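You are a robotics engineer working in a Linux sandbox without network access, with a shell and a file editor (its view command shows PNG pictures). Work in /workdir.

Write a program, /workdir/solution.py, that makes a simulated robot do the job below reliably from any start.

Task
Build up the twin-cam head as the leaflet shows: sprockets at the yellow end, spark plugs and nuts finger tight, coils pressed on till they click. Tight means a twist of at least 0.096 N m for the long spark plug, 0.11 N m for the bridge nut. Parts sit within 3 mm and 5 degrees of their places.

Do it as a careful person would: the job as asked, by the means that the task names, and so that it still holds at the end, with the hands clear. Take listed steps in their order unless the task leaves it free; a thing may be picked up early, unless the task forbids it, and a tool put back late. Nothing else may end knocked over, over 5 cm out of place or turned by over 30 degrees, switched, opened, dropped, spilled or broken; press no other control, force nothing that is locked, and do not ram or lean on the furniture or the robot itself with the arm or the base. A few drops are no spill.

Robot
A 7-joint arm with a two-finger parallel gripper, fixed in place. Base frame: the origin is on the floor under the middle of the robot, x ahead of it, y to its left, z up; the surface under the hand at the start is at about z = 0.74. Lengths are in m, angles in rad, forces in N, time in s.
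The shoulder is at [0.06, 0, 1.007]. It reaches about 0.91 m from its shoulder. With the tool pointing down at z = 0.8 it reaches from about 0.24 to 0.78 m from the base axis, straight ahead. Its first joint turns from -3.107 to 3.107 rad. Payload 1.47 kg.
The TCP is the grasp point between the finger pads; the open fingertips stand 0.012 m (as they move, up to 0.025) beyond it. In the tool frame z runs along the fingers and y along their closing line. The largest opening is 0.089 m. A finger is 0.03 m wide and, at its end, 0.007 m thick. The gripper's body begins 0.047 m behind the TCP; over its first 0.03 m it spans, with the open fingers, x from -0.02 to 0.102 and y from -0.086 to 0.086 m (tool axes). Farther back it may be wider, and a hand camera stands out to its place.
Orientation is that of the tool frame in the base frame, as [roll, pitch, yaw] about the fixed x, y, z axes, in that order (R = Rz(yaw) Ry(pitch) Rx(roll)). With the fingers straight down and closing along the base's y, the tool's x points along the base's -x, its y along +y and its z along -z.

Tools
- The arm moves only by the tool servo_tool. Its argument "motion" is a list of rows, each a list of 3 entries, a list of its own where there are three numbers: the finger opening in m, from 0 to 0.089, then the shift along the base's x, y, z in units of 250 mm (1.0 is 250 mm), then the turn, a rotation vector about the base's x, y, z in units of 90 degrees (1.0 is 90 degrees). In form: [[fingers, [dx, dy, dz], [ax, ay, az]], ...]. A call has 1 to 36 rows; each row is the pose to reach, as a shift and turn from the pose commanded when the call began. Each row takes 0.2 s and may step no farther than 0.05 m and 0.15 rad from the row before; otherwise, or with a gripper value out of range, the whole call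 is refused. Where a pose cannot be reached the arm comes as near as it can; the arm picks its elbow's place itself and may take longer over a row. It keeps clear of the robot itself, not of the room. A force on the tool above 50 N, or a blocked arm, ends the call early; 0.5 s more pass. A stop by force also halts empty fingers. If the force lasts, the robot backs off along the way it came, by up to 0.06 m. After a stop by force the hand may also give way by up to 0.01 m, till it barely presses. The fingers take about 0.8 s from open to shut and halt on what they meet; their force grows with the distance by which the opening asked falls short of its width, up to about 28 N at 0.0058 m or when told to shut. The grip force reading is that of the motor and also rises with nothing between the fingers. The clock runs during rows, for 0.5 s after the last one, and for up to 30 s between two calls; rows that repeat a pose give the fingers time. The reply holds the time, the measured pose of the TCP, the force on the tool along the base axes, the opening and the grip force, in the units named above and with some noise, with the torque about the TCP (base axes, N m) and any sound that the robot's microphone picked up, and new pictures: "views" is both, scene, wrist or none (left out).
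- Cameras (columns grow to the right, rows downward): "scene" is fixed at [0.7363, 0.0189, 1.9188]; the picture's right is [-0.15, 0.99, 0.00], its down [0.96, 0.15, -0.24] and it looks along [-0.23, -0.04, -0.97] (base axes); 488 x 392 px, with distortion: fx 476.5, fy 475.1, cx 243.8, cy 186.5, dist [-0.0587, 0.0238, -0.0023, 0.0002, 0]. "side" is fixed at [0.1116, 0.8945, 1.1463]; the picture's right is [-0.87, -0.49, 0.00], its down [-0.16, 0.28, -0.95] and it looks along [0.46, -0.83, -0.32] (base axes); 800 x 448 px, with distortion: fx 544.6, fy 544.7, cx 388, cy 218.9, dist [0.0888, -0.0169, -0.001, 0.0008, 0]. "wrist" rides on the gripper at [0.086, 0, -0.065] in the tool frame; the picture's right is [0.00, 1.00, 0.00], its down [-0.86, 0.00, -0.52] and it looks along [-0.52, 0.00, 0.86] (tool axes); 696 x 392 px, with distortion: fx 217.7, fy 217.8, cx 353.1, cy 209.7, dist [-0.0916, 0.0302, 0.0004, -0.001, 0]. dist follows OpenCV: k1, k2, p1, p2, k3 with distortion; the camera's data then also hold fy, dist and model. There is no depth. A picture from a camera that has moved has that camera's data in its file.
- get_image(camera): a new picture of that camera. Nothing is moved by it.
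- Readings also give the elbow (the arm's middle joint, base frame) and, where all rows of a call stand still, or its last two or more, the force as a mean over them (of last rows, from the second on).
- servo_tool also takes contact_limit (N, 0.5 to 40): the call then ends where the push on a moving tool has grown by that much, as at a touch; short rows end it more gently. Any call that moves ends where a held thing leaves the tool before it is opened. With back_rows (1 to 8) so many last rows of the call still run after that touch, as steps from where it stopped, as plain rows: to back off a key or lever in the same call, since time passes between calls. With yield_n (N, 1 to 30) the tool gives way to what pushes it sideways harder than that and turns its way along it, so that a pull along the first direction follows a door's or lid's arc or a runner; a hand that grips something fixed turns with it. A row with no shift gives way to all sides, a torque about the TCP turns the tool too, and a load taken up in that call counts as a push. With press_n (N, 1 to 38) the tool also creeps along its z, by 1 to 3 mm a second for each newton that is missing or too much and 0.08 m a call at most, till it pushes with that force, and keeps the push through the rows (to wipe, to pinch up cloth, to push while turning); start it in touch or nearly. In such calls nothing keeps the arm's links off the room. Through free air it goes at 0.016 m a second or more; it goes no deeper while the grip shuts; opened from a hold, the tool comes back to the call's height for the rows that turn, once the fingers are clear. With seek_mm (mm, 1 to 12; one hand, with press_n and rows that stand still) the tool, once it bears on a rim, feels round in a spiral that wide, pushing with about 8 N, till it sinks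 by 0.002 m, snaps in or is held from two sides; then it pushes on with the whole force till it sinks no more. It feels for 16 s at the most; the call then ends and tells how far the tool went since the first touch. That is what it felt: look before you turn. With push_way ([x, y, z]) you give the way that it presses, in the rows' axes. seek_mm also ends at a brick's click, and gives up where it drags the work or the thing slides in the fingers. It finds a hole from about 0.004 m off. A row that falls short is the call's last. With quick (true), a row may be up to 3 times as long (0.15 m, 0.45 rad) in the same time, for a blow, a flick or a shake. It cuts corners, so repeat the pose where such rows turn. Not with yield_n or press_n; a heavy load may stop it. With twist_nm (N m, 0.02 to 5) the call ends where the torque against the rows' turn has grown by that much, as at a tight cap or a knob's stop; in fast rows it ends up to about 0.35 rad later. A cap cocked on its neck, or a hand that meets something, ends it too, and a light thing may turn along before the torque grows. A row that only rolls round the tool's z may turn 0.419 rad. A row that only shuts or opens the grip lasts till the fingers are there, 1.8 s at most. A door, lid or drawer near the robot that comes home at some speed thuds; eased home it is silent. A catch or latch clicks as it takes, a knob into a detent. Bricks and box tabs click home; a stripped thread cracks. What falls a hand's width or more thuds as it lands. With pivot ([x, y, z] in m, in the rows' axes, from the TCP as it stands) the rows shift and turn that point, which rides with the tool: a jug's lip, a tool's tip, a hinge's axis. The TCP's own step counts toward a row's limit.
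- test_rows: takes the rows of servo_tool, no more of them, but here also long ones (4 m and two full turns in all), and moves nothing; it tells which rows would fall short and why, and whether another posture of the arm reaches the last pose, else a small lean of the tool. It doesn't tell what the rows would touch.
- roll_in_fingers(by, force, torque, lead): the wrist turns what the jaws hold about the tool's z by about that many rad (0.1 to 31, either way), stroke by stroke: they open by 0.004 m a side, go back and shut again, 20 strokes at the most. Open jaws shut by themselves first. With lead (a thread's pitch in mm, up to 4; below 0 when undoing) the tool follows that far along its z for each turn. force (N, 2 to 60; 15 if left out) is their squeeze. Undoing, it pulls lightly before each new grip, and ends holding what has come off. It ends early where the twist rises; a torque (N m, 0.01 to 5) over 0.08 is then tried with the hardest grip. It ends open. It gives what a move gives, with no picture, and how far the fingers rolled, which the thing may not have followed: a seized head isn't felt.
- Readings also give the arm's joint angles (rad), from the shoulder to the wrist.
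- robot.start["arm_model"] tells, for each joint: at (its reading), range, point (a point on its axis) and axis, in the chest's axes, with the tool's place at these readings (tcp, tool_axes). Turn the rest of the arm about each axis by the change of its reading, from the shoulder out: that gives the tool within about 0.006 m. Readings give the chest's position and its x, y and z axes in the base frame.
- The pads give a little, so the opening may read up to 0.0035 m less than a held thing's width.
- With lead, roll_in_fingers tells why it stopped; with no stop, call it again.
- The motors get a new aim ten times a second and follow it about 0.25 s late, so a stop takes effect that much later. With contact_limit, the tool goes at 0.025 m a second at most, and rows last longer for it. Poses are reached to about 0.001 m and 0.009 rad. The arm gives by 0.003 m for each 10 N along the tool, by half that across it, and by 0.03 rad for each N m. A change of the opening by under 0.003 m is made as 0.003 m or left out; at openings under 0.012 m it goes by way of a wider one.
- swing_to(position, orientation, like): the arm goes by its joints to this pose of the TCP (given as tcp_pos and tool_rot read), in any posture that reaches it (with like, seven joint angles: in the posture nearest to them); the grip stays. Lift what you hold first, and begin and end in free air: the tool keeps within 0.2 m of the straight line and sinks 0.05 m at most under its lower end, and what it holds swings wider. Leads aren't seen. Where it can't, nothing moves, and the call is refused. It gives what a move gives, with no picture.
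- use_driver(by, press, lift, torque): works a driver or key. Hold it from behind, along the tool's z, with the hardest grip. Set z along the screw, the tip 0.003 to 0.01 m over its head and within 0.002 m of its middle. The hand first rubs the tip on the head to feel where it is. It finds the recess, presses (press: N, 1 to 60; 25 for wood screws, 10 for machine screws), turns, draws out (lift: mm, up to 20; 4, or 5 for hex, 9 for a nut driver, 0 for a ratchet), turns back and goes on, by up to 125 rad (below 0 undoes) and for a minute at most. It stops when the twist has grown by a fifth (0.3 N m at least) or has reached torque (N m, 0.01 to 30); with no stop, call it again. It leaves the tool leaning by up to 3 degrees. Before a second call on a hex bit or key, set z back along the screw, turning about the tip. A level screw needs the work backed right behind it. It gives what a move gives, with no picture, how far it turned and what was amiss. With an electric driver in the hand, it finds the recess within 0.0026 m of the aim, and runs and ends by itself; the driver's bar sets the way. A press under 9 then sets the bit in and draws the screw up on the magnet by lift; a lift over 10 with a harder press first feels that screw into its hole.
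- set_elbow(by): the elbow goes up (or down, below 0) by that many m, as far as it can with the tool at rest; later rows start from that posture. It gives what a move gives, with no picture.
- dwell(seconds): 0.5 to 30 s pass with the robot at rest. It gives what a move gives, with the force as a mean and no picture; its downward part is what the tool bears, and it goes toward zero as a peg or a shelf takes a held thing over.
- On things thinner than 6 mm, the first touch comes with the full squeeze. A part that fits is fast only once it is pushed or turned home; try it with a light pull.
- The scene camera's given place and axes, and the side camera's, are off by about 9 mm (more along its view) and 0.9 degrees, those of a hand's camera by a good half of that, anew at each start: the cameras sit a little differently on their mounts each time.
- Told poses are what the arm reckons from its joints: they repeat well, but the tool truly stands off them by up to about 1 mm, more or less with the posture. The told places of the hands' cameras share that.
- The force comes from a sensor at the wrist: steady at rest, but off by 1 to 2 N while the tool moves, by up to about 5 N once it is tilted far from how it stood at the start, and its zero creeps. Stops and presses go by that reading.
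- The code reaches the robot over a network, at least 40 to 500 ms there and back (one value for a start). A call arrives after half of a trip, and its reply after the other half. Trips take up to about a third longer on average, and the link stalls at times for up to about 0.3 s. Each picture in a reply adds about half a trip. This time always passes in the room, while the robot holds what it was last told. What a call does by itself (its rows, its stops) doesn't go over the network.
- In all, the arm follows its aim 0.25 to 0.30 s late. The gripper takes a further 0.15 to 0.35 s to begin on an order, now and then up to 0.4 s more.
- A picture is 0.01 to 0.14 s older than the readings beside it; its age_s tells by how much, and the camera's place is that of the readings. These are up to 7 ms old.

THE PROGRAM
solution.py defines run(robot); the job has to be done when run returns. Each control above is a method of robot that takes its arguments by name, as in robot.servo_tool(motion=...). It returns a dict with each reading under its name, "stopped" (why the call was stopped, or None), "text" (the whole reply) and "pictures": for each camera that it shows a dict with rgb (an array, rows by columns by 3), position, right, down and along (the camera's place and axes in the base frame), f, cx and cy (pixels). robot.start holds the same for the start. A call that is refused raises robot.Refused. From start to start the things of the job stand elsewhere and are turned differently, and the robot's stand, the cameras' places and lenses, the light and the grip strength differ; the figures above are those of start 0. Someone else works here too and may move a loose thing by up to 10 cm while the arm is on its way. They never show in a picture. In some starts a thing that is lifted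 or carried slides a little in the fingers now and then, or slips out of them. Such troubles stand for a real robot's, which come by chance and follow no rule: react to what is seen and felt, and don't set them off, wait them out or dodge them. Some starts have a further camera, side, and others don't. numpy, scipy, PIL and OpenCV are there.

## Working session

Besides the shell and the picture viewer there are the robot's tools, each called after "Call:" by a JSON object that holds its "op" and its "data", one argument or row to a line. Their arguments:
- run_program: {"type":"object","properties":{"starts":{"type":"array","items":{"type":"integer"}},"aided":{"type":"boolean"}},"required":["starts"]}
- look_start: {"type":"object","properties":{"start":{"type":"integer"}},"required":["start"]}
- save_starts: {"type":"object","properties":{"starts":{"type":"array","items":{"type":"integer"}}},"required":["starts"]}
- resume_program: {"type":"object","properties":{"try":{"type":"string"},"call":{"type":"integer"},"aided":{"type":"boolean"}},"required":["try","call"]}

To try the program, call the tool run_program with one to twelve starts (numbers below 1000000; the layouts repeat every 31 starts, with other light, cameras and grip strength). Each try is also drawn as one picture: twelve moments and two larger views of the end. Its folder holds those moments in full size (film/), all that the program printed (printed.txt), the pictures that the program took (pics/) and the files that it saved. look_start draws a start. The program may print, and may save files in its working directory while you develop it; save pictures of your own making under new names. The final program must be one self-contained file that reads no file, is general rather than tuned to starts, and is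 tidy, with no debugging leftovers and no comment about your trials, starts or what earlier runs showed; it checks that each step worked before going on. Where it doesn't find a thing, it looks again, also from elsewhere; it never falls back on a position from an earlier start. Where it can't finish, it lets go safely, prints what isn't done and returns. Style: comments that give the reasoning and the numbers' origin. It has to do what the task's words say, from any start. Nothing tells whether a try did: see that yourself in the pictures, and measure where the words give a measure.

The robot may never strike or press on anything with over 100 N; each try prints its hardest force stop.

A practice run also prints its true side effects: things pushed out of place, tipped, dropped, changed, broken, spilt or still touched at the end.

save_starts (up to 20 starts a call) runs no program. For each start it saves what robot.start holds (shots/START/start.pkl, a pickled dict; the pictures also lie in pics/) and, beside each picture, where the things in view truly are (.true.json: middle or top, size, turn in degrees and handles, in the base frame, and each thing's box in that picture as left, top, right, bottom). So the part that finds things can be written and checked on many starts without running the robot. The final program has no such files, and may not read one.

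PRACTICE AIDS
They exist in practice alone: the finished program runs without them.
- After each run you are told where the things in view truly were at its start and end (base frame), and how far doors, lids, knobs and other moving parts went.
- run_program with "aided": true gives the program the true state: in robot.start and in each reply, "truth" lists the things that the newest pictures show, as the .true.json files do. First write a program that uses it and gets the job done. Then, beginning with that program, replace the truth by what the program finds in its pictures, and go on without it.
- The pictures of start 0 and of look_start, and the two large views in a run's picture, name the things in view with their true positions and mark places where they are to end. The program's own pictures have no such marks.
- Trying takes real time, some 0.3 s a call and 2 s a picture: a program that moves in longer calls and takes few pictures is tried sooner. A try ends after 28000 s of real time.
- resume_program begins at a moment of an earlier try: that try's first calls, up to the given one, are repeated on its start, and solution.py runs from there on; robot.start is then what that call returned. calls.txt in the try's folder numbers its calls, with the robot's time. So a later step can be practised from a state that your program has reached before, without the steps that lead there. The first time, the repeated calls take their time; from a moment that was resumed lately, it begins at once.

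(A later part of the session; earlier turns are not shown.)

```bash
cd /workdir && cat src/f_grips.py && cat src/d_arm.py
```

```text
# ---------------------------------------------------------------- grips

SLOPES = {INLET: 6, EXHAUST: 6, COIL: 3, PLUG: -4.5}       # degrees, lying on the table: one end is thicker
PINCHES = list(product(ROUND, (0, 15, 30, 45, 56, -6, -13, -22, -32, -42), [0], (1, 0, -1)))


@dataclass
class Grip:
    tool: np.ndarray        # in the thing's frame
    width: float            # mm between the pads
    spare: float            # mm by which the fingers stand wider on their way down
    cost: float
    mounts: bool            # fit to mount the thing with; the others only serve to turn it or lay it handier
    slack: float = 3.0      # mm by which the shut fingers may miss the width


def pinch(thing, yaw, pitch, roll, off):
    """A tappet or nut that has rolled against a wall can still be pinched by the fingers' edge.

    Angles are in degrees, and off is 1 at that edge. None if the table keeps the pads from getting far enough onto it."""
    width, half, edge = (27, 13, 9) if thing.part is TAPPET else (15, 6 if thing.stands else 7, 12)
    level = inv(thing.pose) @ thing.level
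    tool = turn(Z, yaw * DEG) @ DOWN @ turn(X, roll * DEG) @ turn(Y, pitch * DEG) @ shift(x=off * edge, z=-TIP)
    # Taken askew it is wider, and it may or may not turn square between the pads.
    askew = max(np.ptp(thing.part.hull @ (level @ tool)[:3, 1]) / MM - width - 3, 0)
    spare = 9 if thing.stands else 11
    corners = np.array(list(product(both(15), both((width + askew + spare) / 2 + 8), [TIP]))) * MM
    height = max(-half / 4, 1.8 - half - apply(tool, corners)[:, 2].min() / MM)
    if abs(off) > 1 or height > (half - 3 if thing.stands else half / 4):
        return None
    return Grip(level @ shift(z=height) @ tool, width + askew / 2, spare + askew / 2,
                4 + abs(pitch) / 30 + height / half + askew / 4, False, 3.5 + askew / 2)


def grips_for(thing):
    """The ways to hold a thing. Leaning the hand reaches farther or clears a neighbour, and so costs a little."""
    level = inv(thing.pose) @ thing.level
    right_way_up = level[2, 2] > 0.9

    def family(point, width, yaws, pitches=(0,), rolls=(0,), depth=0, off=0, spare=10, cost=0.0, mounts=False, frame=level):
        """The fingertips' middle comes to the point, then goes on by depth, and by off toward the camera's side."""
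        return [Grip(frame @ shift(*point) @ turn(Z, yaw * DEG) @ DOWN @ turn(X, roll * DEG) @ shift(z=depth)
                     @ turn(Y, pitch * DEG) @ shift(x=off, z=-TIP), width, spare,
                     cost + abs(pitch - pitches[0]) / 30 + abs(roll) / 20, mounts)
                for yaw, pitch, roll in product(yaws, pitches, rolls)]

    part, ends, leans = thing.part, (0, 180), (0, 15, -15, 30, -30)
    pinches = [grip for angles in PINCHES if (grip := pinch(thing, *angles))] if part in (TAPPET, NUT) else []
    if part is TAPPET and thing.stands:     # 12 mm of it stay above the deck
        return (family((0, 0, 3.5), 28, ROUND, mounts=right_way_up) + family((0, 0, 1), 28, ROUND, leans + (22,))
                + family((0, 0, -1), 28, ROUND, (38, 45, 52, 58), off=6, cost=1.3)
                + family((0, 0, 6), 28, ROUND, spare=6, cost=3) + pinches)
    if part is TAPPET:                      # across its round, or else by its ends, only to get it into the open
        return (family((0, 0, 0), 28, ends, leans + (45,), leans, depth=4) + family((0, 0, 0), 26, (90, -90), leans)
                + pinches)
    if part is NUT and thing.stands:        # to turn it over, near the fingers' corner that ends lowest
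        return family((0, 0, -1), 14, ROUND, mounts=right_way_up) + pinches + [
            grip for pitch in leans + (45,) for grip in
            family((0, 0, abs(pitch) / 15 - 4), 14 if right_way_up else 16, ROUND, (pitch,), off=np.copysign(10, pitch), cost=0.5 + abs(pitch) / 30)]
    if part is NUT:
        return [grip for off, pitches in ((10, (0, 15, 30)), (-10, (0, -15)), (0, (0,))) for yaws, width in ((ends, 16), ((90, -90), 12))
                for grip in family((0, 0, -4), width, yaws, pitches, (0, 10, -10), off=off)] + pinches
    if part is PLUG and thing.stands:       # by the ceramic
        return (family((0, 0, 1), 11, ROUND, spare=12, mounts=True)
                + family((0, 0, 6), 11, ROUND, leans[1:], spare=12, cost=2, mounts=True))
    if part is BRIDGE and thing.stands:     # on its end, from the side that is to come up
        return family((0, 0, 4), 18, ends, (45, -45, 52, -52), frame=pose())
    if part is BRIDGE:
        middle, width = (1.5 * level[2, 1], 25) if abs(level[2, 2]) < 0.5 else (0, 18)
        return ([grip for x in (0, -20, 20) for grip in
                 family((x, middle, -1), width, ends, (0, 15, -15, 30), cost=abs(x) / 30, mounts=right_way_up)]
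                + [grip for x in [0] + both(25, 45, 68) for grip in
                   family((x, middle, 4), width, ends, leans + (45, -45, 38, -38), cost=abs(x) / 30)]
                # Leaning across it tips it by as much, and it falls back when it is let go.
                + [grip for x in (0, -25, 25) for grip in
                   family((x, middle, 1), width + 2, ends, leans, both(10, 18), spare=12, cost=1.5 + abs(x) / 30)])
    if part in CAMSHAFTS:
        # By the shaft between the middle lobes, where the fingers just fit as long as they stand square to it.
        # Else they take it across the lobes, near its centre of mass, which lies toward the sprocket.
        return (family((0, 0, 0), 18.4, ends, rolls=range(-30, 31, 10), depth=8, spare=34, mounts=True)
                + [grip for x, (spare, depth) in product((22, 40, 58), ((20, 8), (8, 4))) for grip in
                   family((x, 3.5, 0), 37, ends, leans + (38, -38, 45, -45, 52, -52), [0] + both(11, 21), depth, spare=spare,
                          frame=pose(), cost=2.7 - spare / 10 + abs(x - (40 if part is INLET else 22)) / 12)])
    if thing.stands:                        # a coil: by the flats of its head
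        return family((0, 0, 29), 32, ends, leans, spare=12, mounts=True)
    # A lying coil or plug is taken with the hand leaning over its top end, so that it leans as much once the thing stands.
    # Any place along it will do to shift it, the nearer to its centre of mass the better.
    width, places, depth = (21.5, (-20, -14, -27), -1) if part is COIL else (11, (6, 10), -6)
    others = {5: 22, 17: 22, -10: 21.5, -25: 21.5, -40: 21.5} if part is COIL else {12: 11, 24: 11, -12: 18, 34: 11, -38: 15}
    return ([grip for x in places for grip in family((x, 0, 0), width, (180,), (46, 38, 54), leans, depth=depth, spare=12,
                                                     cost=abs(x - places[0]) / 20, mounts=True)]
            + [grip for (rank, x), spare in product(enumerate(others), (12, 6)) for grip in
               family((x, 0, 0), others[x], ends, leans + (45,), leans, depth=2, spare=spare, cost=rank / 2 + (12 - spare) / 2)])


class Planner(Finder):
    """Chooses grips and places for which there is reach and room."""

    def room(self, tool, gap, solids, back=0):
        """The hand's least distance from the solids, at the pose and back along its axis, and how crowded it is."""
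        points = np.vstack([apply(tool, np.vstack(hand_points(round(gap)))), arm_points(tool)])
        if points[:, 2].min() < self.table + 0.001:
            return -1, 0
        points = np.vstack([points - tool[:3, 2] * mm * MM for mm in np.linspace(0, back, 1 + back // 20)])
        gaps = distance(points[points[:, 2] < self.table + 0.3], solids, 0.012)
        return gaps.min(), np.sqrt(np.sum((1 - gaps / 0.012) ** 4)) / 4

    def ranked(self, options, solids, least, back=0, most_twist=EASY_TWIST):
        """Of (cost, tool pose, gap in mm, anything), the last items of those in reach that leave room: the handiest first."""
        queue = [(cost + 0.15 * abs(twist(tool)), i, False) for i, (cost, tool, _, _) in enumerate(options)
                 if is_approachable(tool, most_twist)]
        heapq.heapify(queue)
        while queue:
            cost, i, is_checked = heapq.heappop(queue)
            if is_checked:
                yield options[i][3]
                continue
            gap, crowding = self.room(*options[i][1:3], solids, back)
            if gap >= least * MM:
                heapq.heappush(queue, (cost + crowding, i, True))

    def picks(self, thing, grips, most_twist=EASY_TWIST):
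        """The grips that the thing can be taken in where it lies; one like a grip that has been tried comes later."""
        tools = [thing.pose @ grip.tool for grip in grips]
        options = [(grip.cost + sum(apart(tool, T) < 0.01 and norm(spin(tool, T)) < 0.3 for T in thing.tried),
                    tool, grip.width + grip.spare, grip) for grip, tool in zip(grips, tools)]
        return self.ranked(options, self.obstacles(thing) + thing.solids, 1, 60, most_twist)

    def squeezed_in(self, thing):
        """For a tappet or nut in a corner: the least hindered pinches, varied by trial and error till the hand fits.

        The solids are drawn about a millimetre too large each, and every refusal uses up more of that."""
        solids, chance = self.obstacles(thing), np.random.default_rng(len(thing.tried) + thing.refusals)

        def rated(angles):
            grip = pinch(thing, *angles)
            if not grip or not is_approachable(thing.pose @ grip.tool, FULL_TWIST):
                return -1, angles
            return self.room(thing.pose @ grip.tool, grip.width + grip.spare, solids, 60)[0], angles

        bests = sorted(map(rated, PINCHES), reverse=True)[:8] if thing.part in (TAPPET, NUT) else []
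        for step in np.linspace(1, 0.1, 150):
            bests = [max(best, rated(tuple(chance.normal(best[1], step * np.array([8, 8, 5, 0.4]))))) for best in bests]
        yield from (pinch(thing, *angles) for gap, angles in sorted(bests, reverse=True) if gap > (1 - 1.7 * thing.refusals) * MM)

    def way_onto(self, seat, grip, thing=None):
        """The best of the seat's equal poses for a thing held in this grip."""
        poses = [seat.pose @ turn(Z, angle * DEG) for angle in seat.turns]
        options = [(norm(spin(T, seat.pose)) * (1 if seat.part is COIL else 0), self.head.pose @ T @ grip.tool,
                    grip.width + seat.release, self.head.pose @ T) for T in poses]
        options = [option for option in options if in_reach(raised(option[1], seat.entry + 12))]
        return next(self.ranked(options, self.obstacles(thing), -2.5, back=40), None)

    def mounting_grip(self, thing, seat):
        grips = [grip for grip in grips_for(thing) if grip.mounts]
        return next((grip for grip in self.picks(thing, grips) if self.way_onto(seat, grip, thing) is not None), None)

    def righting(self, thing, grip):
        """How to hold the thing for setting it down: its pose over the table, and the angle still missing to upright.

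        It is turned about the closing line (a camshaft about its length) as far as the hand can lean before it meets
        the table. What is left within about 35 degrees of a rest falls the remaining way by itself. A bridge that
        lies wrong is stood on its end first, where it can be taken across its other faces."""
        part, T = thing.part, inv(thing.level) @ thing.pose
        hinge = X if part in CAMSHAFTS else T[:3, :3] @ grip.tool[:3, 1]
        slope = turn(Y, -SLOPES.get(part, 0) * DEG * (not thing.stands))
        angles = np.arange(-100, 101) * DEG if part not in (PLUG, COIL) else np.zeros(1)
        ups = Rotation.from_rotvec(np.outer(angles, hinge)).as_matrix() @ T[:3, :3]
        missing = np.arccos(np.clip(ups[:, 2, 2], -1, 1)) * (len(angles) > 1)
        if part is BRIDGE and T[2, 2] < 0.5 and not thing.stands:       # on its end it topples from 6 degrees on
            missing = np.where(np.abs(ups[:, 2, 0]) > np.cos(0.6 * DEG), 0, 1 + np.abs(angles))
        ups = slope[2, :3] @ ups
        hand = apply(grip.tool, np.vstack(hand_points(round(grip.width + grip.spare))))
        lowest = (ups @ part.hull.T).min(1)
        falls = np.maximum(lowest - (ups @ hand.T).min(1) + 0.0015, 0)
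        feasible = (falls < 0.003) & (ups @ grip.tool[:3, 2] < -0.48)
        if not feasible.any():
            return None, np.pi
        best = np.argmin(np.where(feasible, missing, 9))
        return raised(slope @ turn(hinge, angles[best]) @ T, (falls[best] - lowest[best]) / MM), missing[best]

    def open_mat(self, but):
        """How far each cell of the plan is from the nearest thing, or from the mat's rim."""
        taken = (widened(np.uint8(~self.mat), 0.02) > 0) | self.plan.under(self.obstacles(but), 0)
        return cv2.distanceTransform(np.uint8(~taken), cv2.DIST_L2, 3) * Plan.CELL

    def way_aside(self, thing, grip, seat):
        """Where to put a thing down: on open mat, near by, clear of all else, and so that it can be taken again."""
        held, missing = self.righting(thing, grip)
        if held is None:
            return None
        solids, free = self.obstacles(thing), self.open_mat(thing)
        facing = heading(held @ grip.tool @ DOWN)
        yaws = np.arange(-135, 136, 15) * DEG
        turned = np.array([turn(Z, yaw - facing) @ held for yaw in yaws])
        wanted = 0.07 if missing > 0.1 or held[2, 3] > 0.04 else 0.04       # what may topple needs more room
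        goals = []
        for radius, angle in product(range(340, 761, 30), range(-66, 67, 3)):
            place = pose(SHOULDER * (1, 1, 0) + self.table * Z, Z * angle * DEG) @ shift(x=radius)
            for yaw, goal in zip(yaws, place @ turned):
                margin = free[self.plan.cells(apply(goal, thing.part.hull[::3]))].min()
                if margin > 0.018:
                    cost = apart(goal, thing.pose) + 2 * abs(radius - 520) * MM + 8 * max(wanted - margin, 0) + abs(yaw) / 50
                    times_there = sum(apart(goal, T) < 0.05 for T in thing.tried + [thing.pose])
                    goals.append((cost + 0.3 * times_there, goal))
        goals.sort(key=lambda goal: goal[0])
        handy = (goal for _, goal in goals
                 if any(self.ranked([(0, goal @ grip.tool, grip.width + grip.spare, True)], solids, 8, back=60)))
        return next((goal for goal in islice(handy, 150) if missing > 0.1 or self.is_good_place(thing, goal, seat)), None)

    def is_good_place(self, thing, goal, seat):
        """Whether the thing can be taken on from there, even if it comes to lie some 5 mm and 3 degrees off."""
        for x, y, yaw in ((5, 0, 3), (-3, 4, -3), (-3, -4, 0)):
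            there = Thing(thing.kind, shift(x, y) @ pose(goal[:3, 3], Z * yaw * DEG) @ pose(-goal[:3, 3]) @ goal)
            is_on_end = there.part is BRIDGE and there.stands
            if not (any(self.picks(there, grips_for(there))) if is_on_end else self.mounting_grip(there, seat)):
                return False
        return True

    def moving_grip(self, thing, seat):
        """A grip to turn the thing upright with or to lay it handier, and the place for that."""
        grips = [replace(grip, cost=grip.cost + self.righting(thing, grip)[1] / (10 * DEG)) for grip in grips_for(thing)]
        for choices in (self.picks(thing, grips), self.picks(thing, grips, FULL_TWIST), self.squeezed_in(thing)):
            for grip in islice(choices, 6):
                goal = self.way_aside(thing, grip, seat)
                if goal is not None:
                    return grip, goal
        return None, None

    def way_to_shove(self, thing):
        """For a thing too near something else for any grip: the path on which the shut fingers push it toward open mat.

        They push through its middle, so that it goes about straight; it is looked at again afterwards anyway."""
        solids, free = self.obstacles(thing), np.minimum(self.open_mat(thing), 0.05)
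        hull = apply(thing.pose, thing.part.hull)
        middle = np.r_[thing.pose[:2, 3], max(hull[:, 2].min() + 0.003, thing.pose[2, 3] - 0.005)]
        nearest = min(distance(hull, solids).min(), 0) - 0.002
        options = []
        for angle in np.arange(0, 360, 15) * DEG:
            way = turn(Z, angle)[:3, 0]
            lengths = takewhile(lambda s: distance(hull + s * way, solids).min() > nearest, np.arange(1, 13) * 0.01)
            gain, length = max([(0, 0)] + [(np.mean(free[self.plan.cells(hull + s * way)] - free[self.plan.cells(hull)]) - s / 20, s)
                                           for s in lengths])
            for yaw, pitch, roll in product((0, 90, 180, 270), [0] + both(18, 35, 50), [0] + both(20)) if gain > 0.002 else ():
                tool = turn(Z, angle + yaw * DEG) @ DOWN @ turn(X, roll * DEG) @ turn(Y, pitch * DEG)
                tips = apply(tool, np.array(list(product(both(15), both(8), [TIP]))) * MM)
                tool[:3, 3] = middle - tips[tips[:, 2] < tips[:, 2].min() + 0.001].mean(0)
                fingers = placed(tool, [box((-15, 15), (-11.5, 11.5), (TIP - 42, TIP))])
                behind = next(s for s in np.arange(0.01, 0.3, 0.004) if distance(hull + s * way, fingers).min() > 0.002)
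                path = [pose(s * way) @ tool for s in np.linspace(-behind, length + 0.004 - behind, 5)]
                cost = (abs(pitch) + abs(roll)) / 50 - gain / 0.01 + sum(apart(path[0], T) < 0.02 for T in thing.tried)
                options.append((cost, path[0], 0, path))
        for path in self.ranked(options, solids + thing.solids, 1, 60, FULL_TWIST):
            if all(in_reach(T, FULL_TWIST) and self.room(T, 0, solids, back=40)[0] > 0.001 for T in path):
                return path
        return None


# ---------------------------------------------------------------- the arm

SHOULDER = np.array([0.06, 0.0, 1.007])
UPPER_ARM, FOREARM, REACH = 0.298, 0.351, 0.91      # lengths are from the robot's arm model
WRIST_BEHIND, WRIST_BESIDE = 0.247, 0.076           # from the TCP and the tool's axis
EASY_TWIST, FULL_TWIST = 152, 173                   # degrees; near the last joint's end at 175 the elbow swings out
CAMERA = pose((0.0865, 0, -0.065), Y * -31.1 * DEG) @ turn(Z, np.pi / 2)      # in the tool frame


def outward(T):
    return unit((T[:3, 3] - SHOULDER) * (1, 1, 0))


def bearing(T):
    return np.arctan2(T[1, 3] - SHOULDER[1], T[0, 3] - SHOULDER[0])


def twist(T):
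    """About the last joint's angle: 0 with the camera on the side away from the robot."""
    ahead = unit(np.cross(T[:3, 2], np.cross(Z, outward(T))))
    return np.arctan2(-T[:3, 1] @ ahead, T[:3, 0] @ ahead)


def wrist(T):
    """From the shoulder to the wrist joint."""
    return T[:3, 3] - SHOULDER - WRIST_BEHIND * T[:3, 2] + WRIST_BESIDE * unit(np.cross(np.cross(Z, outward(T)), T[:3, 2]))


def overreach(T):
    """1 if the pose is too far out, -1 if the elbow would fold back toward the post behind the robot, else 0."""
    x, y, z = apply(inv(T), SHOULDER)       # at full stretch the wrist joint lies on the shoulder's side of the hand
    if np.hypot(z + WRIST_BEHIND, np.hypot(x, y) - WRIST_BESIDE) > UPPER_ARM + FOREARM - 0.011:
        return 1
    span = wrist(T)
    return -int(span @ outward(T) < 0.1 + 0.5 * max(span[2], 0) or span[0] < 0.02)


def posture(T):
    """Joint angles with the elbow straight above the line from shoulder to wrist (law of cosines)."""
    span, out = wrist(T), outward(T)
    length, slope = norm(span), np.arctan2(span @ out, span[2])
    at_shoulder, at_wrist = (np.arccos(np.clip((a * a + length ** 2 - b * b) / (2 * a * length), -1, 1))
                             for a, b in ((UPPER_ARM, FOREARM), (FOREARM, UPPER_ARM)))
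    second, fourth = slope - at_shoulder - 0.177, at_shoulder + at_wrist + 0.4      # both links are cranked
    sixth = np.arctan2(T[:3, 2] @ out, T[2, 2]) % (2 * np.pi) - second - fourth
    return [float(q) for q in (np.arctan2(span[1], span[0]), second, 0, fourth, 0, sixth, twist(T))]


def arm_points(T):
    """Points along the underside of the wrist joint and the forearm, which come low when the hand leans outward."""
    second = posture(T)[1] + 0.177
    elbow = UPPER_ARM * (np.sin(second) * outward(T) + np.cos(second) * Z)
    beside = np.cross(Z, outward(T))
    return np.vstack([SHOULDER + np.linspace(wrist(T), elbow, 8) + offset
                      for offset in (-0.055 * Z, 0.07 * beside - 0.03 * Z, -0.07 * beside - 0.03 * Z)])


def in_reach(T, most_twist=EASY_TWIST):
    """A sideways lean uses up some of the last joint's range.

    To bend the wrist far backward, the arm winds its other joints up to their ends."""
    sideways = np.arcsin(abs(T[:3, 2] @ np.cross(Z, outward(T))))
    return overreach(T) == 0 and abs(twist(T)) + sideways < most_twist * DEG and posture(T)[5] > -0.4


def is_approachable(T, most_twist):
    return all(in_reach(near, most_twist) for near in (T, raised(T, 40), T @ shift(z=-60)))


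def within_reach(T):
    """The pose, drawn in or out no more than the reach asks."""
    for _ in range(60):
        if not overreach(T):
            break
        T = pose(-0.005 * overreach(T) * outward(T)) @ T
    return T


def climb(T, height):
    """Waypoints from T up to a height, as straight as the reach allows."""
    path = [T]
    while path[-1][2, 3] < height - 1e-6:
        path.append(within_reach(raised(path[-1], min(40, (height - path[-1][2, 3]) / MM))))
    return path


def about_base(angle):
    return pose(SHOULDER) @ turn(Z, angle) @ pose(-SHOULDER)


def untwisted(T):
    """The pose with the first and the last joint at 0."""
    return about_base(-bearing(T)) @ T @ turn(Z, -twist(T))


def blend(A, B, share, first_joint):
    """A pose between A and B as the joints pass it, which is never across the last joint's end."""
    return (about_base(first_joint) @ between(untwisted(A), untwisted(B), share)
            @ turn(Z, twist(A) + share * (twist(B) - twist(A))))


def arc(A, B):
    """Waypoints from A to B, round the base."""
    steps = apart(A, B) / 0.035, abs(twist(B) - twist(A)) / 0.25, norm(spin(untwisted(A), untwisted(B))) / 0.12
    return [blend(A, B, s, bearing(A) + s * (bearing(B) - bearing(A))) for s in np.linspace(0, 1, int(max(steps)) + 2)[1:]]


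class Arm:
    """The robot's controls, with poses as matrices. Rows are steps from the measured pose, which takes out sag."""

    def __init__(self, robot):
        self.robot, self.eye = robot, Eye()
        self.opening = OPEN         # as asked for
        self.holding = False
        self.heard = ""
        self.note(robot.start)

    def note(self, reply):
        self.reply, self.gap = reply, reply["finger_gap"]
        self.tool = pose(reply["tcp_pos"], Rotation.from_euler("xyz", reply["tool_rot"]).as_rotvec())
        self.heard += "".join(line for line in reply["text"].splitlines() if line.startswith("heard"))
        if self.holding and (self.gap < 0.004 or "left the tool" in reply["text"]):
            self.holding = False
            raise Trouble("it slipped out of the fingers")
        return reply["stopped"]

    def call(self, control, **arguments):
        """Returns why the call was stopped, if it was."""
        try:
            return self.note(getattr(self.robot, control)(**arguments))
        except self.robot.Refused as refusal:
            raise Short(str(refusal)) from None

    def send(self, poses, origin, openings=None, **options):
        openings = openings or [self.opening] * len(poses)
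        rows = [[float(opening), ((T[:3, 3] - origin[:3, 3]) / 0.25).tolist(), (spin(origin, T) / (np.pi / 2)).tolist()]
                for opening, T in zip(openings, poses)]
        self.opening = openings[-1]
        return self.call("servo_tool", motion=rows, **options)

    def stay(self, rows=1, **options):
        return self.send([self.tool] * rows, self.tool, **options)

    def rows_along(self, waypoints, speed):
        poses = [self.tool]
        for target in waypoints:
            start = poses[-1]
            count = int(max(apart(start, target) / (0.2 * speed), norm(spin(start, target)) / 0.13)) + 1
            poses += [between(start, target, i / count) for i in range(1, count + 1)]
        return poses

    def move(self, *waypoints, speed=0.2, look=False):
        """Goes through free air; anything that ends it early is trouble. May return a picture from the end."""
        poses = self.rows_along(waypoints, speed) + [waypoints[-1]]
        for i in range(0, len(poses) - 1, 22):
            views = "wrist" if look and i + 23 >= len(poses) else "none"
            stopped = self.send(poses[i + 1:i + 23], poses[i], views=views)
            if stopped:
                raise Trouble(stopped)
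            if "out of reach" in self.reply["text"]:
                raise Short("the arm fell short")
        return self.view() if look else None

    def rise(self, height):
        """Goes up. A wrist that has wandered to a joint's end does not follow rows, and is unwound by a swing."""
        path = climb(self.tool, height)
        if len(path) > 1:
            try:
                self.move(*path[1:])
            except Short:
                self.swing(path[-1])

    def back_off(self):
        """Draws the fingers back along themselves, and then up."""
        clear = within_reach(self.tool @ shift(z=-30))
        with suppress(Short):
            self.move(*climb(clear, self.tool[2, 3] + 0.07), speed=0.12)

    def settle(self, target):
        """Goes to the pose and takes out what the arm misses it by."""
        for _ in range(3):
            if apart(self.tool, target) < 0.0003 and norm(spin(self.tool, target)) < 0.004:
                break
            self.move(target, speed=0.08)

    def feel(self, *waypoints, force=5):
        """Creeps along the waypoints; tells whether it touched something on the way.

        Steel meeting steel gives a blow of about 2 N for each mm/s."""
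        poses = self.rows_along(waypoints, 0.018)
        return bool(self.send(poses[:0:-(1 + len(poses) // 36)][::-1], self.tool, contact_limit=force))

    def swing(self, target):
        """Goes by the joints, into the upright elbow posture: a long run of rows lets the elbow wander."""
        where = dict(position=target[:3, 3].tolist(), orientation=Rotation.from_matrix(target[:3, :3]).as_euler("xyz").tolist())
        for wish in (dict(like=posture(target)), {}):
            with suppress(Short):
                stopped = self.call("swing_to", **where, **wish)
                if stopped:
                    raise Trouble(stopped)
                return
        self.move(*arc(self.tool, target))

    def open(self, opening):
        self.holding = False
        if abs(opening - self.opening) > 1e-6:
            self.opening = opening
            self.stay()

    def shut(self):
        self.open(0.0)
        self.holding = self.gap > 0.004

    def view(self):
        return View(self.reply["pictures"]["wrist"], self.tool, self.gap, self.eye)

    def look(self):
        self.stay(views="wrist")
        return self.view()
```

```bash
cd /workdir && ls runs | tr '\n' ' '; ls shots | tr '\n' ' '; du -sh runs; df -h . | tail -1; cat lg.sh; cat fin.py; cat pv.py
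```

```text
003_start0 004_start0 005_start0 006_start0 007_start0 008_start0 009_start0 010_start0 011_start0 011_start1 011_start10 011_start3 011_start4 011_start6 011_start7 011_start8 012_start0 013_start8 014_start0 015_start0 015_start1 016_start0 016_start1 017_start0 017_start1 018_start0 018_start1 019_start0 020_start1 021_start0 021_start2 021_start5 021_start8 022_start3 022_start4 022_start6 022_start7 022_start8 022_start9 023_start10 023_start11 023_start12 023_start3 023_start4 023_start6 024_start11 024_start13 024_start14 024_start15 024_start16 024_start17 024_start18 024_start19 025_start1 025_start17 025_start18 025_start20 026_start18 026_start20 026_start35 026_start42 026_start49 026_start51 027_start31 027_start32 027_start33 027_start34 027_start36 027_start37 027_start38 027_start42 028_start36 029_start36 030_start39 030_start40 030_start41 030_start43 030_start44 030_start45 030_start46 030_start47 031_start39 031_start41 031_start45 031_start48 031_start50 031_start62 031_start63 031_start64 032_start65 032_start66 033_start67 033_start68 033_start69 033_start70 033_start71 033_start72 033_start73 033_start74 034_start69 035_start69 035_start73 035_start75 035_start76 035_start77 035_start78 035_start79 035_start80 036_start81 036_start82 036_start93 036_start94 036_start95 036_start96 036_start97 036_start98 0 1 10 11 12 13 14 15 16 17 18 19 2 20 3 4 5 6 7 8 9 13G	runs
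/dev/vda        252G   15G   68G  18% /
#!/bin/bash
# lg.sh run from to
sed -n "${2:-1},${3:-\$}p" runs/$1/log.txt | sed -e 's/ q \[.*//' -e "s/stopped in row [0-9]*: the force on the tool changed.*/touch/" -e "s/'mean force: [^]]*]'//" -e 's/  */ /g' | grep -v "look [0-9]* sweep" | cut -c1-200
"""end state + troubles of runs"""
import sys,pickle,re,numpy as np
for run in sys.argv[1:]:
    L=pickle.load(open(f'/workdir/runs/{run}/log.pkl','rb')); t=L['views'][-1]['truth']
    txt=open(f'/workdir/runs/{run}/log.txt').read()
    print('==',run,'views',len(L['views']),'real',sum(map(int,re.findall(r' real (\d+)',txt))))
    if t: print('  tilts',[(x['name'][:6],x['tilt']) for x in t if x['tilt'] or 'shaft' in x['name']])
    print('  rolled',[float(x) for x in re.findall(r'   screw .*?\] ([\d.]+) \[',txt)])
    seen=[]
    for l in txt.split('\n'):
        if re.search('TROUBLE|CHANGED|REFUSED|out of reach|>> search|limit at|Traceback|crack',l):
            l=re.sub(' +',' ',l)[:150]
            if l[:40] not in seen[-1:]: print('  ',l)
            seen.append(l[:40])
"""pv.py run x y z half views... : crops round a point"""
from dev import *
run=sys.argv[1]; p=np.array(sys.argv[2:5],float); h=int(sys.argv[5]); L,V,eye=load(run); out=[]
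for i in map(int,sys.argv[6:]):
    v=V[i]; u=v.project(p[None])[0]; im=v.pic['rgb']
    out.append(cv2.resize(cv2.getRectSubPix(im,(2*h,2*h),(float(u[0]),float(u[1]))),(400,400),interpolation=cv2.INTER_CUBIC))
    print(i,[(t['name'][-6:],t['centre'],t['yaw'],t['tilt']) for t in v.truth or [] if norm(np.array(t['centre'])-p)<.05])
while len(out)%3: out.append(0*out[0])
cv2.imwrite('/workdir/pv.png',np.vstack([np.hstack(out[i:i+3]) for i in range(0,len(out),3)])[...,::-1])
```

```bash
cd /workdir && grep -n "fill 18" runs/036_start94/log.txt; ./lg.sh 036_start94 1 60 | grep -v look | tail -32; n=$(grep -n "fill 18" runs/036_start94/log.txt | cut -d: -f1); ./lg.sh 036_start94 $n $((n+150)) | grep -v "^ fit.*examine" | cut -c1-170 | head -90
```

```text
580:>> fill 18 coil 2108
 cradle [ 0.5455 -0.337 0.74 ] 92
 rack [ 0.3815 -0.287 0.74 ] -87
 inlet camshaft [ 0.5019 -0.3394 0.7827] -88
 exhaust camshaft [ 0.6833 -0.41 0.7727] 141
 bridge [0.4322 0.2638 0.751 ] 7
 bridge [0.3865 0.0447 0.751 ] 102
 coil [ 0.3188 -0.3918 0.7544] -123
 coil [ 0.3449 -0.3496 0.7551] 59
 spark plug [ 0.3757 -0.1918 0.788 ] 0
 spark plug [ 0.3792 -0.2515 0.788 ] 0
 tappet [0.3461 0.4241 0.7528] 0
 tappet [0.6291 0.4793 0.7527] 0
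 tappet [0.7128 0.4237 0.7525] 0
 tappet [0.3704 0.3369 0.7531] 0
 tappet [0.697 0.0096 0.7531] 0
 tappet [0.7075 0.1529 0.753 ] 0
 tappet [0.3293 0.1768 0.753 ] 0
 tappet [0.4665 0.1546 0.7531] 0
 nut [0.4691 0.4149 0.746 ] 0
 nut [0.3784 0.4821 0.746 ] 0
 nut [0.3983 0.4235 0.746 ] 0
 nut [0.4586 0.3605 0.7459] 0
>> fill 0 spark plug 107
 fit 35 locate spark plug [18] [ 0.3754 -0.1915 0.788 ] d [-0.3 0.3 -0. ] [-0. -0. 0.] share 0.94
>> take PLUG [ 0.3754 -0.1915 0.788 ] z[-0. 0. 1.] x[1. 0. 0.] hand[ 0. -0. -1.] twist -1 mounts True 111
 fit 36 take spark plug [19] [ 0.3752 -0.1916 0.7879] d [-0.3 -0.1 -0.1] [0.1 0. 0. ] share 0.92
 fit 37 take spark plug [18, 19] [ 0.3751 -0.1915 0.7878] d [-0.3 -0. -0.1] [ 0.1 0.1 -0. ] share 0.91
 shut [ 0.3752 -0.1918 0.8142] gap 0.0104 F [-0.5, 0.0, -0.2] T [0.0, -0.07, -0.01] []
 stop feel 143 [0.5197, 0.04, 0.8789] F [-0.2, 0.5, 1.0] g 0.0104 touch
 insert [0.5187 0.0391 0.8791] gap 0.0181 F [-0.3, 0.4, 0.2] T [-0.06, -0.04, 0.0] []
 stroke 150 [0.5197, 0.04, 0.8777] F [-0.6, 0.2, 0.2] T [0.02, -0.02, -0.01] g 0.0104 q7 2.656
 stroke 158 [0.5199, 0.04, 0.8769] F [-0.4, 1.8, 0.0] T [-0.07, 0.02, 0.01] g 0.0104 q7 2.653
>> fill 18 coil 2108
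 look 165 locate 2119 [ 0.3184 -0.3186 0.8354]
 look 166 locate 2124 [ 0.3166 -0.2867 0.8569]
 look 167 locate 2135 [ 0.3582 -0.3386 0.8463]
 fit 300 locate coil [165, 166, 167] [ 0.3437 -0.3482 0.7551] d [-1.2 1.4 0. ] [-0.2 0. 1.2] share 0.56
>> examine COIL [ 0.3449 -0.3496 0.7551] z[0.51 0.86 0.04] x[ 0.17 -0.05 -0.98] 2135
 stop move 2140 [0.2752, -0.3521, 0.8585] F [-0.1, 0.1, -0.3] g 0.0884 None ['heard: thud, thud, thud, thud']
 stop stay 2141 [0.2751, -0.3518, 0.8584] F [-0.1, 0.0, -0.2] g 0.0884 None [, 'heard: thud']
 look 168 examine 2141 [ 0.2751 -0.3518 0.8584]
 look 169 examine 2151 [ 0.2728 -0.3598 0.8648]
!! TROUBLE examine the coil is not where it was expected 2151
>> free_hand 2151
>> search coil COIL [ 0.3449 -0.3496 0.7551] z[0.51 0.86 0.04] x[ 0.17 -0.05 -0.98] 2151
 look 170 <lambda> 2160 [ 0.3191 -0.3182 0.9698]
 look 171 search 2165 [ 0.3309 -0.395 0.9001]
>> examine STANDING_COIL [ 0.3156 -0.3618 0.799 ] z[0. 0. 1.] x[1. 0. 0.] 2165
 look 172 examine 2169 [ 0.3408 -0.3779 0.8773]
 look 173 examine 2173 [ 0.2774 -0.3545 0.8694]
 look 174 examine 2176 [ 0.2654 -0.3633 0.8652]
 found F_COIL [ 0.3026 -0.3923 0.7531] z[-0.36 -0.93 0.04] x[ 0.92 -0.35 0.17] 0.92
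 look 175 locate 2189 [ 0.2954 -0.3577 0.8342]
 look 176 locate 2193 [ 0.3294 -0.3781 0.8353]
 look 177 locate 2198 [ 0.2937 -0.3302 0.8585]
 fit 316 locate coil [175, 176, 177] [ 0.3115 -0.3946 0.7439] d [ -7.2 -2.8 -10.5] [11.2 -7.2 -0.5] share 0.17
>> examine COIL [ 0.3188 -0.3918 0.7544] z[-0.54 -0.84 0.01] x[ 0.83 -0.53 0.17] 2198
 look 178 examine 2211 [ 0.2891 -0.3672 0.8325]
 look 179 examine 2219 [ 0.297 -0.3596 0.8325]
!! TROUBLE examine the coil is not where it was expected 2219
>> free_hand 2219
>> search coil COIL [ 0.3188 -0.3918 0.7544] z[-0.54 -0.84 0.01] x[ 0.83 -0.53 0.17] 2219
 look 180 <lambda> 2224 [ 0.2964 -0.3574 0.969 ]
 look 181 search 2229 [ 0.2862 -0.3598 0.8557]
>> examine COIL [ 0.3078 -0.3939 0.756 ] z[-0.09 -1. 0. ] x[0. 0. 1.] 2229
 look 182 examine 2232 [ 0.3069 -0.3918 0.8394]
 look 183 examine 2238 [ 0.2883 -0.3689 0.8326]
 look 184 examine 2246 [ 0.296 -0.3593 0.8314]
!! TROUBLE examine the coil is not where it was expected 2246
 look 185 search 2252 [ 0.2958 -0.3159 0.856 ]
>> examine COIL [ 0.3198 -0.3479 0.756 ] z[0.37 0.93 0. ] x[-0. -0. 1.] 2252
 look 186 examine 2263 [ 0.2805 -0.3234 0.8245]
 look 187 examine 2274 [ 0.2792 -0.3442 0.8294]
 look 188 examine 2283 [ 0.3274 -0.3357 0.838 ]
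 found F_COIL [ 0.32 -0.3471 0.7515] z[ 0.36 0.93 -0.06] x[-0.02 -0.06 -1. ] 0.67
 look 189 locate 2288 [ 0.2959 -0.3148 0.8316]
>> examine F_COIL [ 0.32 -0.3471 0.7515] z[ 0.36 0.93 -0.06] x[-0.02 -0.06 -1. ] 2288
 look 190 examine 2291 [ 0.3133 -0.3639 0.8795]
 look 191 examine 2296 [ 0.2631 -0.3502 0.8673]
 look 192 examine 2306 [ 0.2567 -0.358 0.8659]
 found F_COIL [ 0.3198 -0.347 0.751 ] z[ 0.36 0.93 -0.05] x[-0.02 -0.05 -1. ] 0.68
>> take F_COIL [ 0.3198 -0.347 0.751 ] z[ 0.36 0.93 -0.05] x[-0.02 -0.05 -1. ] hand[-0.24 -0.61 -0.75] twist 50 mounts True 2306
 look 193 take 2320 [ 0.3328 -0.3133 0.8166]
 fit 337 take coil [193] [ 0.3201 -0.3458 0.7544] d [0.3 1.2 3.4] [-0.7 0.3 0.2] share 0.81
 fit 338 take coil [189, 190, 191, 192, 193] [ 0.3199 -0.3467 0.7512] d [0.1 0.3 0.2] [ 0.5 -0.2 -0.1] share 0.68
 shut [ 0.3181 -0.3506 0.7719] gap 0.0218 F [-0.1, 0.0, 0.1] T [0.0, 0.08, -0.01] []
 look 194 take 2333 [ 0.319 -0.35 0.8088]
 grip [194] kept 0.82 best 0.92 gap 0.0218 
 stop move 2341 [0.5345, 0.025, 0.9413] F [0.7, -0.2, -0.1] g 0.0 stopped in row 22: the held thing left the tool; the commanded pose is now the measured one []
!! TROUBLE insert it slipped out of the fingers 2341
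>> free_hand 2341
 stop stay 2342 [0.5345, 0.0247, 0.9416] F [0.7, -0.2, 0.0] g 0.0081 None [, 'heard: thud, thud, thud, thud']
>> search coil F_COIL [0.52 0.0397 0.946 ] z[ 0. -0. 1.] x[-0.7 0.71 0. ] 2342
 stop stay 2344 [0.5345, 0.0247, 0.9416] F [0.8, -0.1, 0.0] g 0.0888 None [, 'heard: thud']
 look 195 search 2351 [0.5166 0.0974 1.0271]
>> examine F_COIL [0.52 0.0397 0.936 ] z[ 0. -0. 1.] x[-0.7 0.71 0. ] 2351
 look 196 examine 2354 [0.5298 0.066 1.0144]
 look 197 examine 2363 [0.4309 0.0031 1.0116]
 look 198 examine 2368 [ 0.479 -0.0059 0.9932]
!! TROUBLE examine the coil is not where it was expected 2368
 look 199 look_over 2374 [ 0.4342 -0.0006 0.9601]
 fit 363 look_over head [199] [ 0.5194 -0.0005 0.8199] d [ 0.1 0. -0.1] [ 0. 0. -0.1] share 0.85
 look 200 search 2378 [ 0.3554 -0.1559 0.8722]
>> examine F_COIL [ 0.3913 -0.1754 0.773 ] z[-1. 0. 0.] x[ 0. -0. 1.] 2378
 look 201 examine 2381 [ 0.343 -0.1463 0.9165]
 look 202 examine 2386 [ 0.3265 -0.1094 0.8971]
 look 203 examine 2390 [ 0.3283 -0.1587 0.9167]
!! TROUBLE examine the coil is not where it was expected 2390
 look 204 search 2400 [0.3256 0.1374 0.8485]
>> examine F_COIL [0.3584 0.1125 0.7485] z[0.98 0.18 0. ] x[-0. 0. 1.] 2400
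 look 205 examine 2405 [0.4001 0.0944 0.9176]
 look 206 examine 2410 [0.3587 0.1189 0.8961]
 look 207 examine 2415 [0.3832 0.0503 0.9074]
!! TROUBLE examine the coil is not where it was expected 2415
 look 208 search 2419 [0.3648 0.1113 0.8476]
>> examine F_COIL [0.4029 0.1252 0.7485] z[0.93 0.37 0. ] x[-0. 0. 1.] 2419
 look 209 examine 2424 [0.4248 0.1552 0.8609]
 look 210 examine 2429 [0.388 0.0953 0.8633]
 look 211 examine 2439 [0.3996 0.026 0.888 ]
!! TROUBLE examine the coil is not where it was expected 2439
 look 222 search 2490 [0.3326 0.2532 0.9228]
>> examine STANDING_COIL [0.3256 0.2132 0.823 ] z[0. 0. 1.] x[1. 0. 0.] 2490
```

```bash
cd /workdir && python3 pv.py 036_start94 0.35 -0.34 0.77 90 3 4 5 165 166 167 | cut -c1-400; n=$(grep -n "fill 18" runs/036_start94/log.txt | cut -d: -f1); ./lg.sh 036_start94 $((n+150)) | grep -v "^ fit.*examine" | grep -v " look " | cut -c1-170 | head -70
```

```text
3 [('l coil', [0.377, -0.318, 0.799], -86.0, 0)]
4 [('l coil', [0.377, -0.318, 0.799], -86.0, 0)]
5 [('l coil', [0.377, -0.318, 0.799], -86.0, 0)]
165 [('l coil', [0.374, -0.317, 0.799], -106.0, 0)]
166 [('l coil', [0.376, -0.318, 0.799], -104.0, 0)]
167 [('l coil', [0.365, -0.333, 0.799], -104.0, 3)]
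>> examine STANDING_COIL [0.2735 0.2691 0.799 ] z[0. 0. 1.] x[1. 0. 0.] 2709
!! TROUBLE examine the coil is not where it was expected 2726
>> examine STANDING_COIL [ 0.2735 -0.2749 0.799 ] z[0. 0. 1.] x[1. 0. 0.] 2738
!! TROUBLE examine the coil is not where it was expected 2759
>> examine STANDING_COIL [ 0.5465 -0.2574 0.799 ] z[0. 0. 1.] x[1. 0. 0.] 2770
!! TROUBLE examine the coil is not where it was expected 2788
>> examine STANDING_COIL [0.292 0.2771 0.835 ] z[0. 0. 1.] x[1. 0. 0.] 2797
!! TROUBLE examine the coil is not where it was expected 2817
>> examine STANDING_COIL [ 0.3243 -0.0655 0.799 ] z[0. 0. 1.] x[1. 0. 0.] 2873
!! TROUBLE examine the coil is not where it was expected 2886
>> examine STANDING_COIL [0.3328 0.091 0.811 ] z[0. 0. 1.] x[1. 0. 0.] 2896
!! TROUBLE examine the coil is not where it was expected 2916
>> examine STANDING_COIL [ 0.2928 -0.2025 0.799 ] z[0. 0. 1.] x[1. 0. 0.] 2928
!! TROUBLE examine the coil is not where it was expected 2948
>> examine COIL [ 0.2603 -0.3005 0.756 ] z[0. 1. 0.] x[-0. -0. 1.] 2954
!! TROUBLE examine the coil is not where it was expected 2975
>> examine F_COIL [ 0.3026 -0.3923 0.7531] z[-0.36 -0.93 0.04] x[ 0.92 -0.35 0.17] 2982
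!! TROUBLE examine the coil is not where it was expected 3000
>> free_hand 3000
>> search coil F_COIL [ 0.3026 -0.3923 0.7531] z[-0.36 -0.93 0.04] x[ 0.92 -0.35 0.17] 3000
>> examine STANDING_COIL [ 0.6271 -0.236 0.799 ] z[0. 0. 1.] x[1. 0. 0.] 3016
!! TROUBLE examine the coil is not where it was expected 3030
>> examine STANDING_COIL [ 0.5911 -0.251 0.823 ] z[0. 0. 1.] x[1. 0. 0.] 3040
!! TROUBLE examine the coil is not where it was expected 3058
>> examine STANDING_COIL [ 0.6221 -0.2805 0.799 ] z[0. 0. 1.] x[1. 0. 0.] 3069
!! TROUBLE examine the coil is not where it was expected 3083
>> examine STANDING_COIL [ 0.6541 -0.282 0.799 ] z[0. 0. 1.] x[1. 0. 0.] 3090
!! TROUBLE examine the coil is not where it was expected 3105
>> examine STANDING_COIL [0.3268 0.2137 0.823 ] z[0. 0. 1.] x[1. 0. 0.] 3159
!! TROUBLE examine the coil is not where it was expected 3172
>> examine STANDING_COIL [ 0.3113 -0.1328 0.799 ] z[0. 0. 1.] x[1. 0. 0.] 3183
!! TROUBLE examine the coil is not where it was expected 3204
>> examine STANDING_COIL [0.3353 0.0122 0.811 ] z[0. 0. 1.] x[1. 0. 0.] 3216
!! TROUBLE examine the coil is not where it was expected 3235
>> examine STANDING_COIL [ 0.9173 -0.3003 0.823 ] z[0. 0. 1.] x[1. 0. 0.] 3245
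!! TROUBLE examine the coil is not where it was expected 3255
 fit 549 look_over head [340] [ 0.5194 -0.0008 0.8199] d [ 0.1 -0.3 -0.1] [ 0. 0. -0.] share 0.9
>> examine F_COIL [ 0.3913 -0.1768 0.773 ] z[-1. 0. 0.] x[ 0. -0. 1.] 3269
!! TROUBLE examine the coil is not where it was expected 3281
>> examine F_COIL [ 0.3786 -0.1109 0.7485] z[-0.96 0.27 0. ] x[ 0. -0. 1.] 3288
!! TROUBLE examine the coil is not where it was expected 3312
>> examine F_COIL [0.4087 0.1264 0.7485] z[0.77 0.64 0. ] x[-0. -0. 1.] 3323
!! TROUBLE examine the coil is not where it was expected 3347
>> examine STANDING_COIL [0.2747 0.2695 0.799 ] z[0. 0. 1.] x[1. 0. 0.] 3396
!! TROUBLE examine the coil is not where it was expected 3411
>> examine STANDING_COIL [ 0.2737 -0.2745 0.799 ] z[0. 0. 1.] x[1. 0. 0.] 3422
!! TROUBLE examine the coil is not where it was expected 3436
>> examine STANDING_COIL [ 0.5462 -0.2575 0.799 ] z[0. 0. 1.] x[1. 0. 0.] 3447
!! TROUBLE examine the coil is not where it was expected 3466
>> examine STANDING_COIL [0.5282 0.2225 0.811 ] z[0. 0. 1.] x[1. 0. 0.] 3475
!! TROUBLE examine the coil is not where it was expected 3492
>> examine STANDING_COIL [ 0.3292 -0.0667 0.811 ] z[0. 0. 1.] x[1. 0. 0.] 3542
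!! TROUBLE examine the coil is not where it was expected 3557
>> examine STANDING_COIL [0.3327 0.0898 0.811 ] z[0. 0. 1.] x[1. 0. 0.] 3567
!! TROUBLE examine the coil is not where it was expected 3587
>> examine STANDING_COIL [ 0.2927 -0.2032 0.799 ] z[0. 0. 1.] x[1. 0. 0.] 3598
!! TROUBLE examine the coil is not where it was expected 3614
>> examine COIL [ 0.2737 -0.2412 0.756 ] z[-0.7 -0.71 0. ] x[0. 0. 1.] 3621
!! TROUBLE examine the coil is not where it was expected 3640
>> search coil 3640
>> examine STANDING_COIL [ 0.3116 -0.1324 0.799 ] z[0. 0. 1.] x[1. 0. 0.] 3692
!! TROUBLE examine the coil is not where it was expected 3712
>> examine STANDING_COIL [0.3261 0.2121 0.823 ] z[0. 0. 1.] x[1. 0. 0.] 3723
!! TROUBLE examine the coil is not where it was expected 3752
>> examine STANDING_COIL [0.3361 0.0116 0.811 ] z[0. 0. 1.] x[1. 0. 0.] 3762
!! TROUBLE examine the coil is not where it was expected 3781
>> examine STANDING_COIL [ 0.3261 -0.2014 0.823 ] z[0. 0. 1.] x[1. 0. 0.] 3790
!! TROUBLE examine the coil is not where it was expected 3815
 fit 638 look_over head [425] [ 0.5193 -0.0006 0.8199] d [-0. -0.1 -0.1] [0. 0. 0.] share 0.85
>> examine F_COIL [ 0.3914 -0.1765 0.773 ] z[-1. 0. 0.] x[ 0. -0. 1.] 3828
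```

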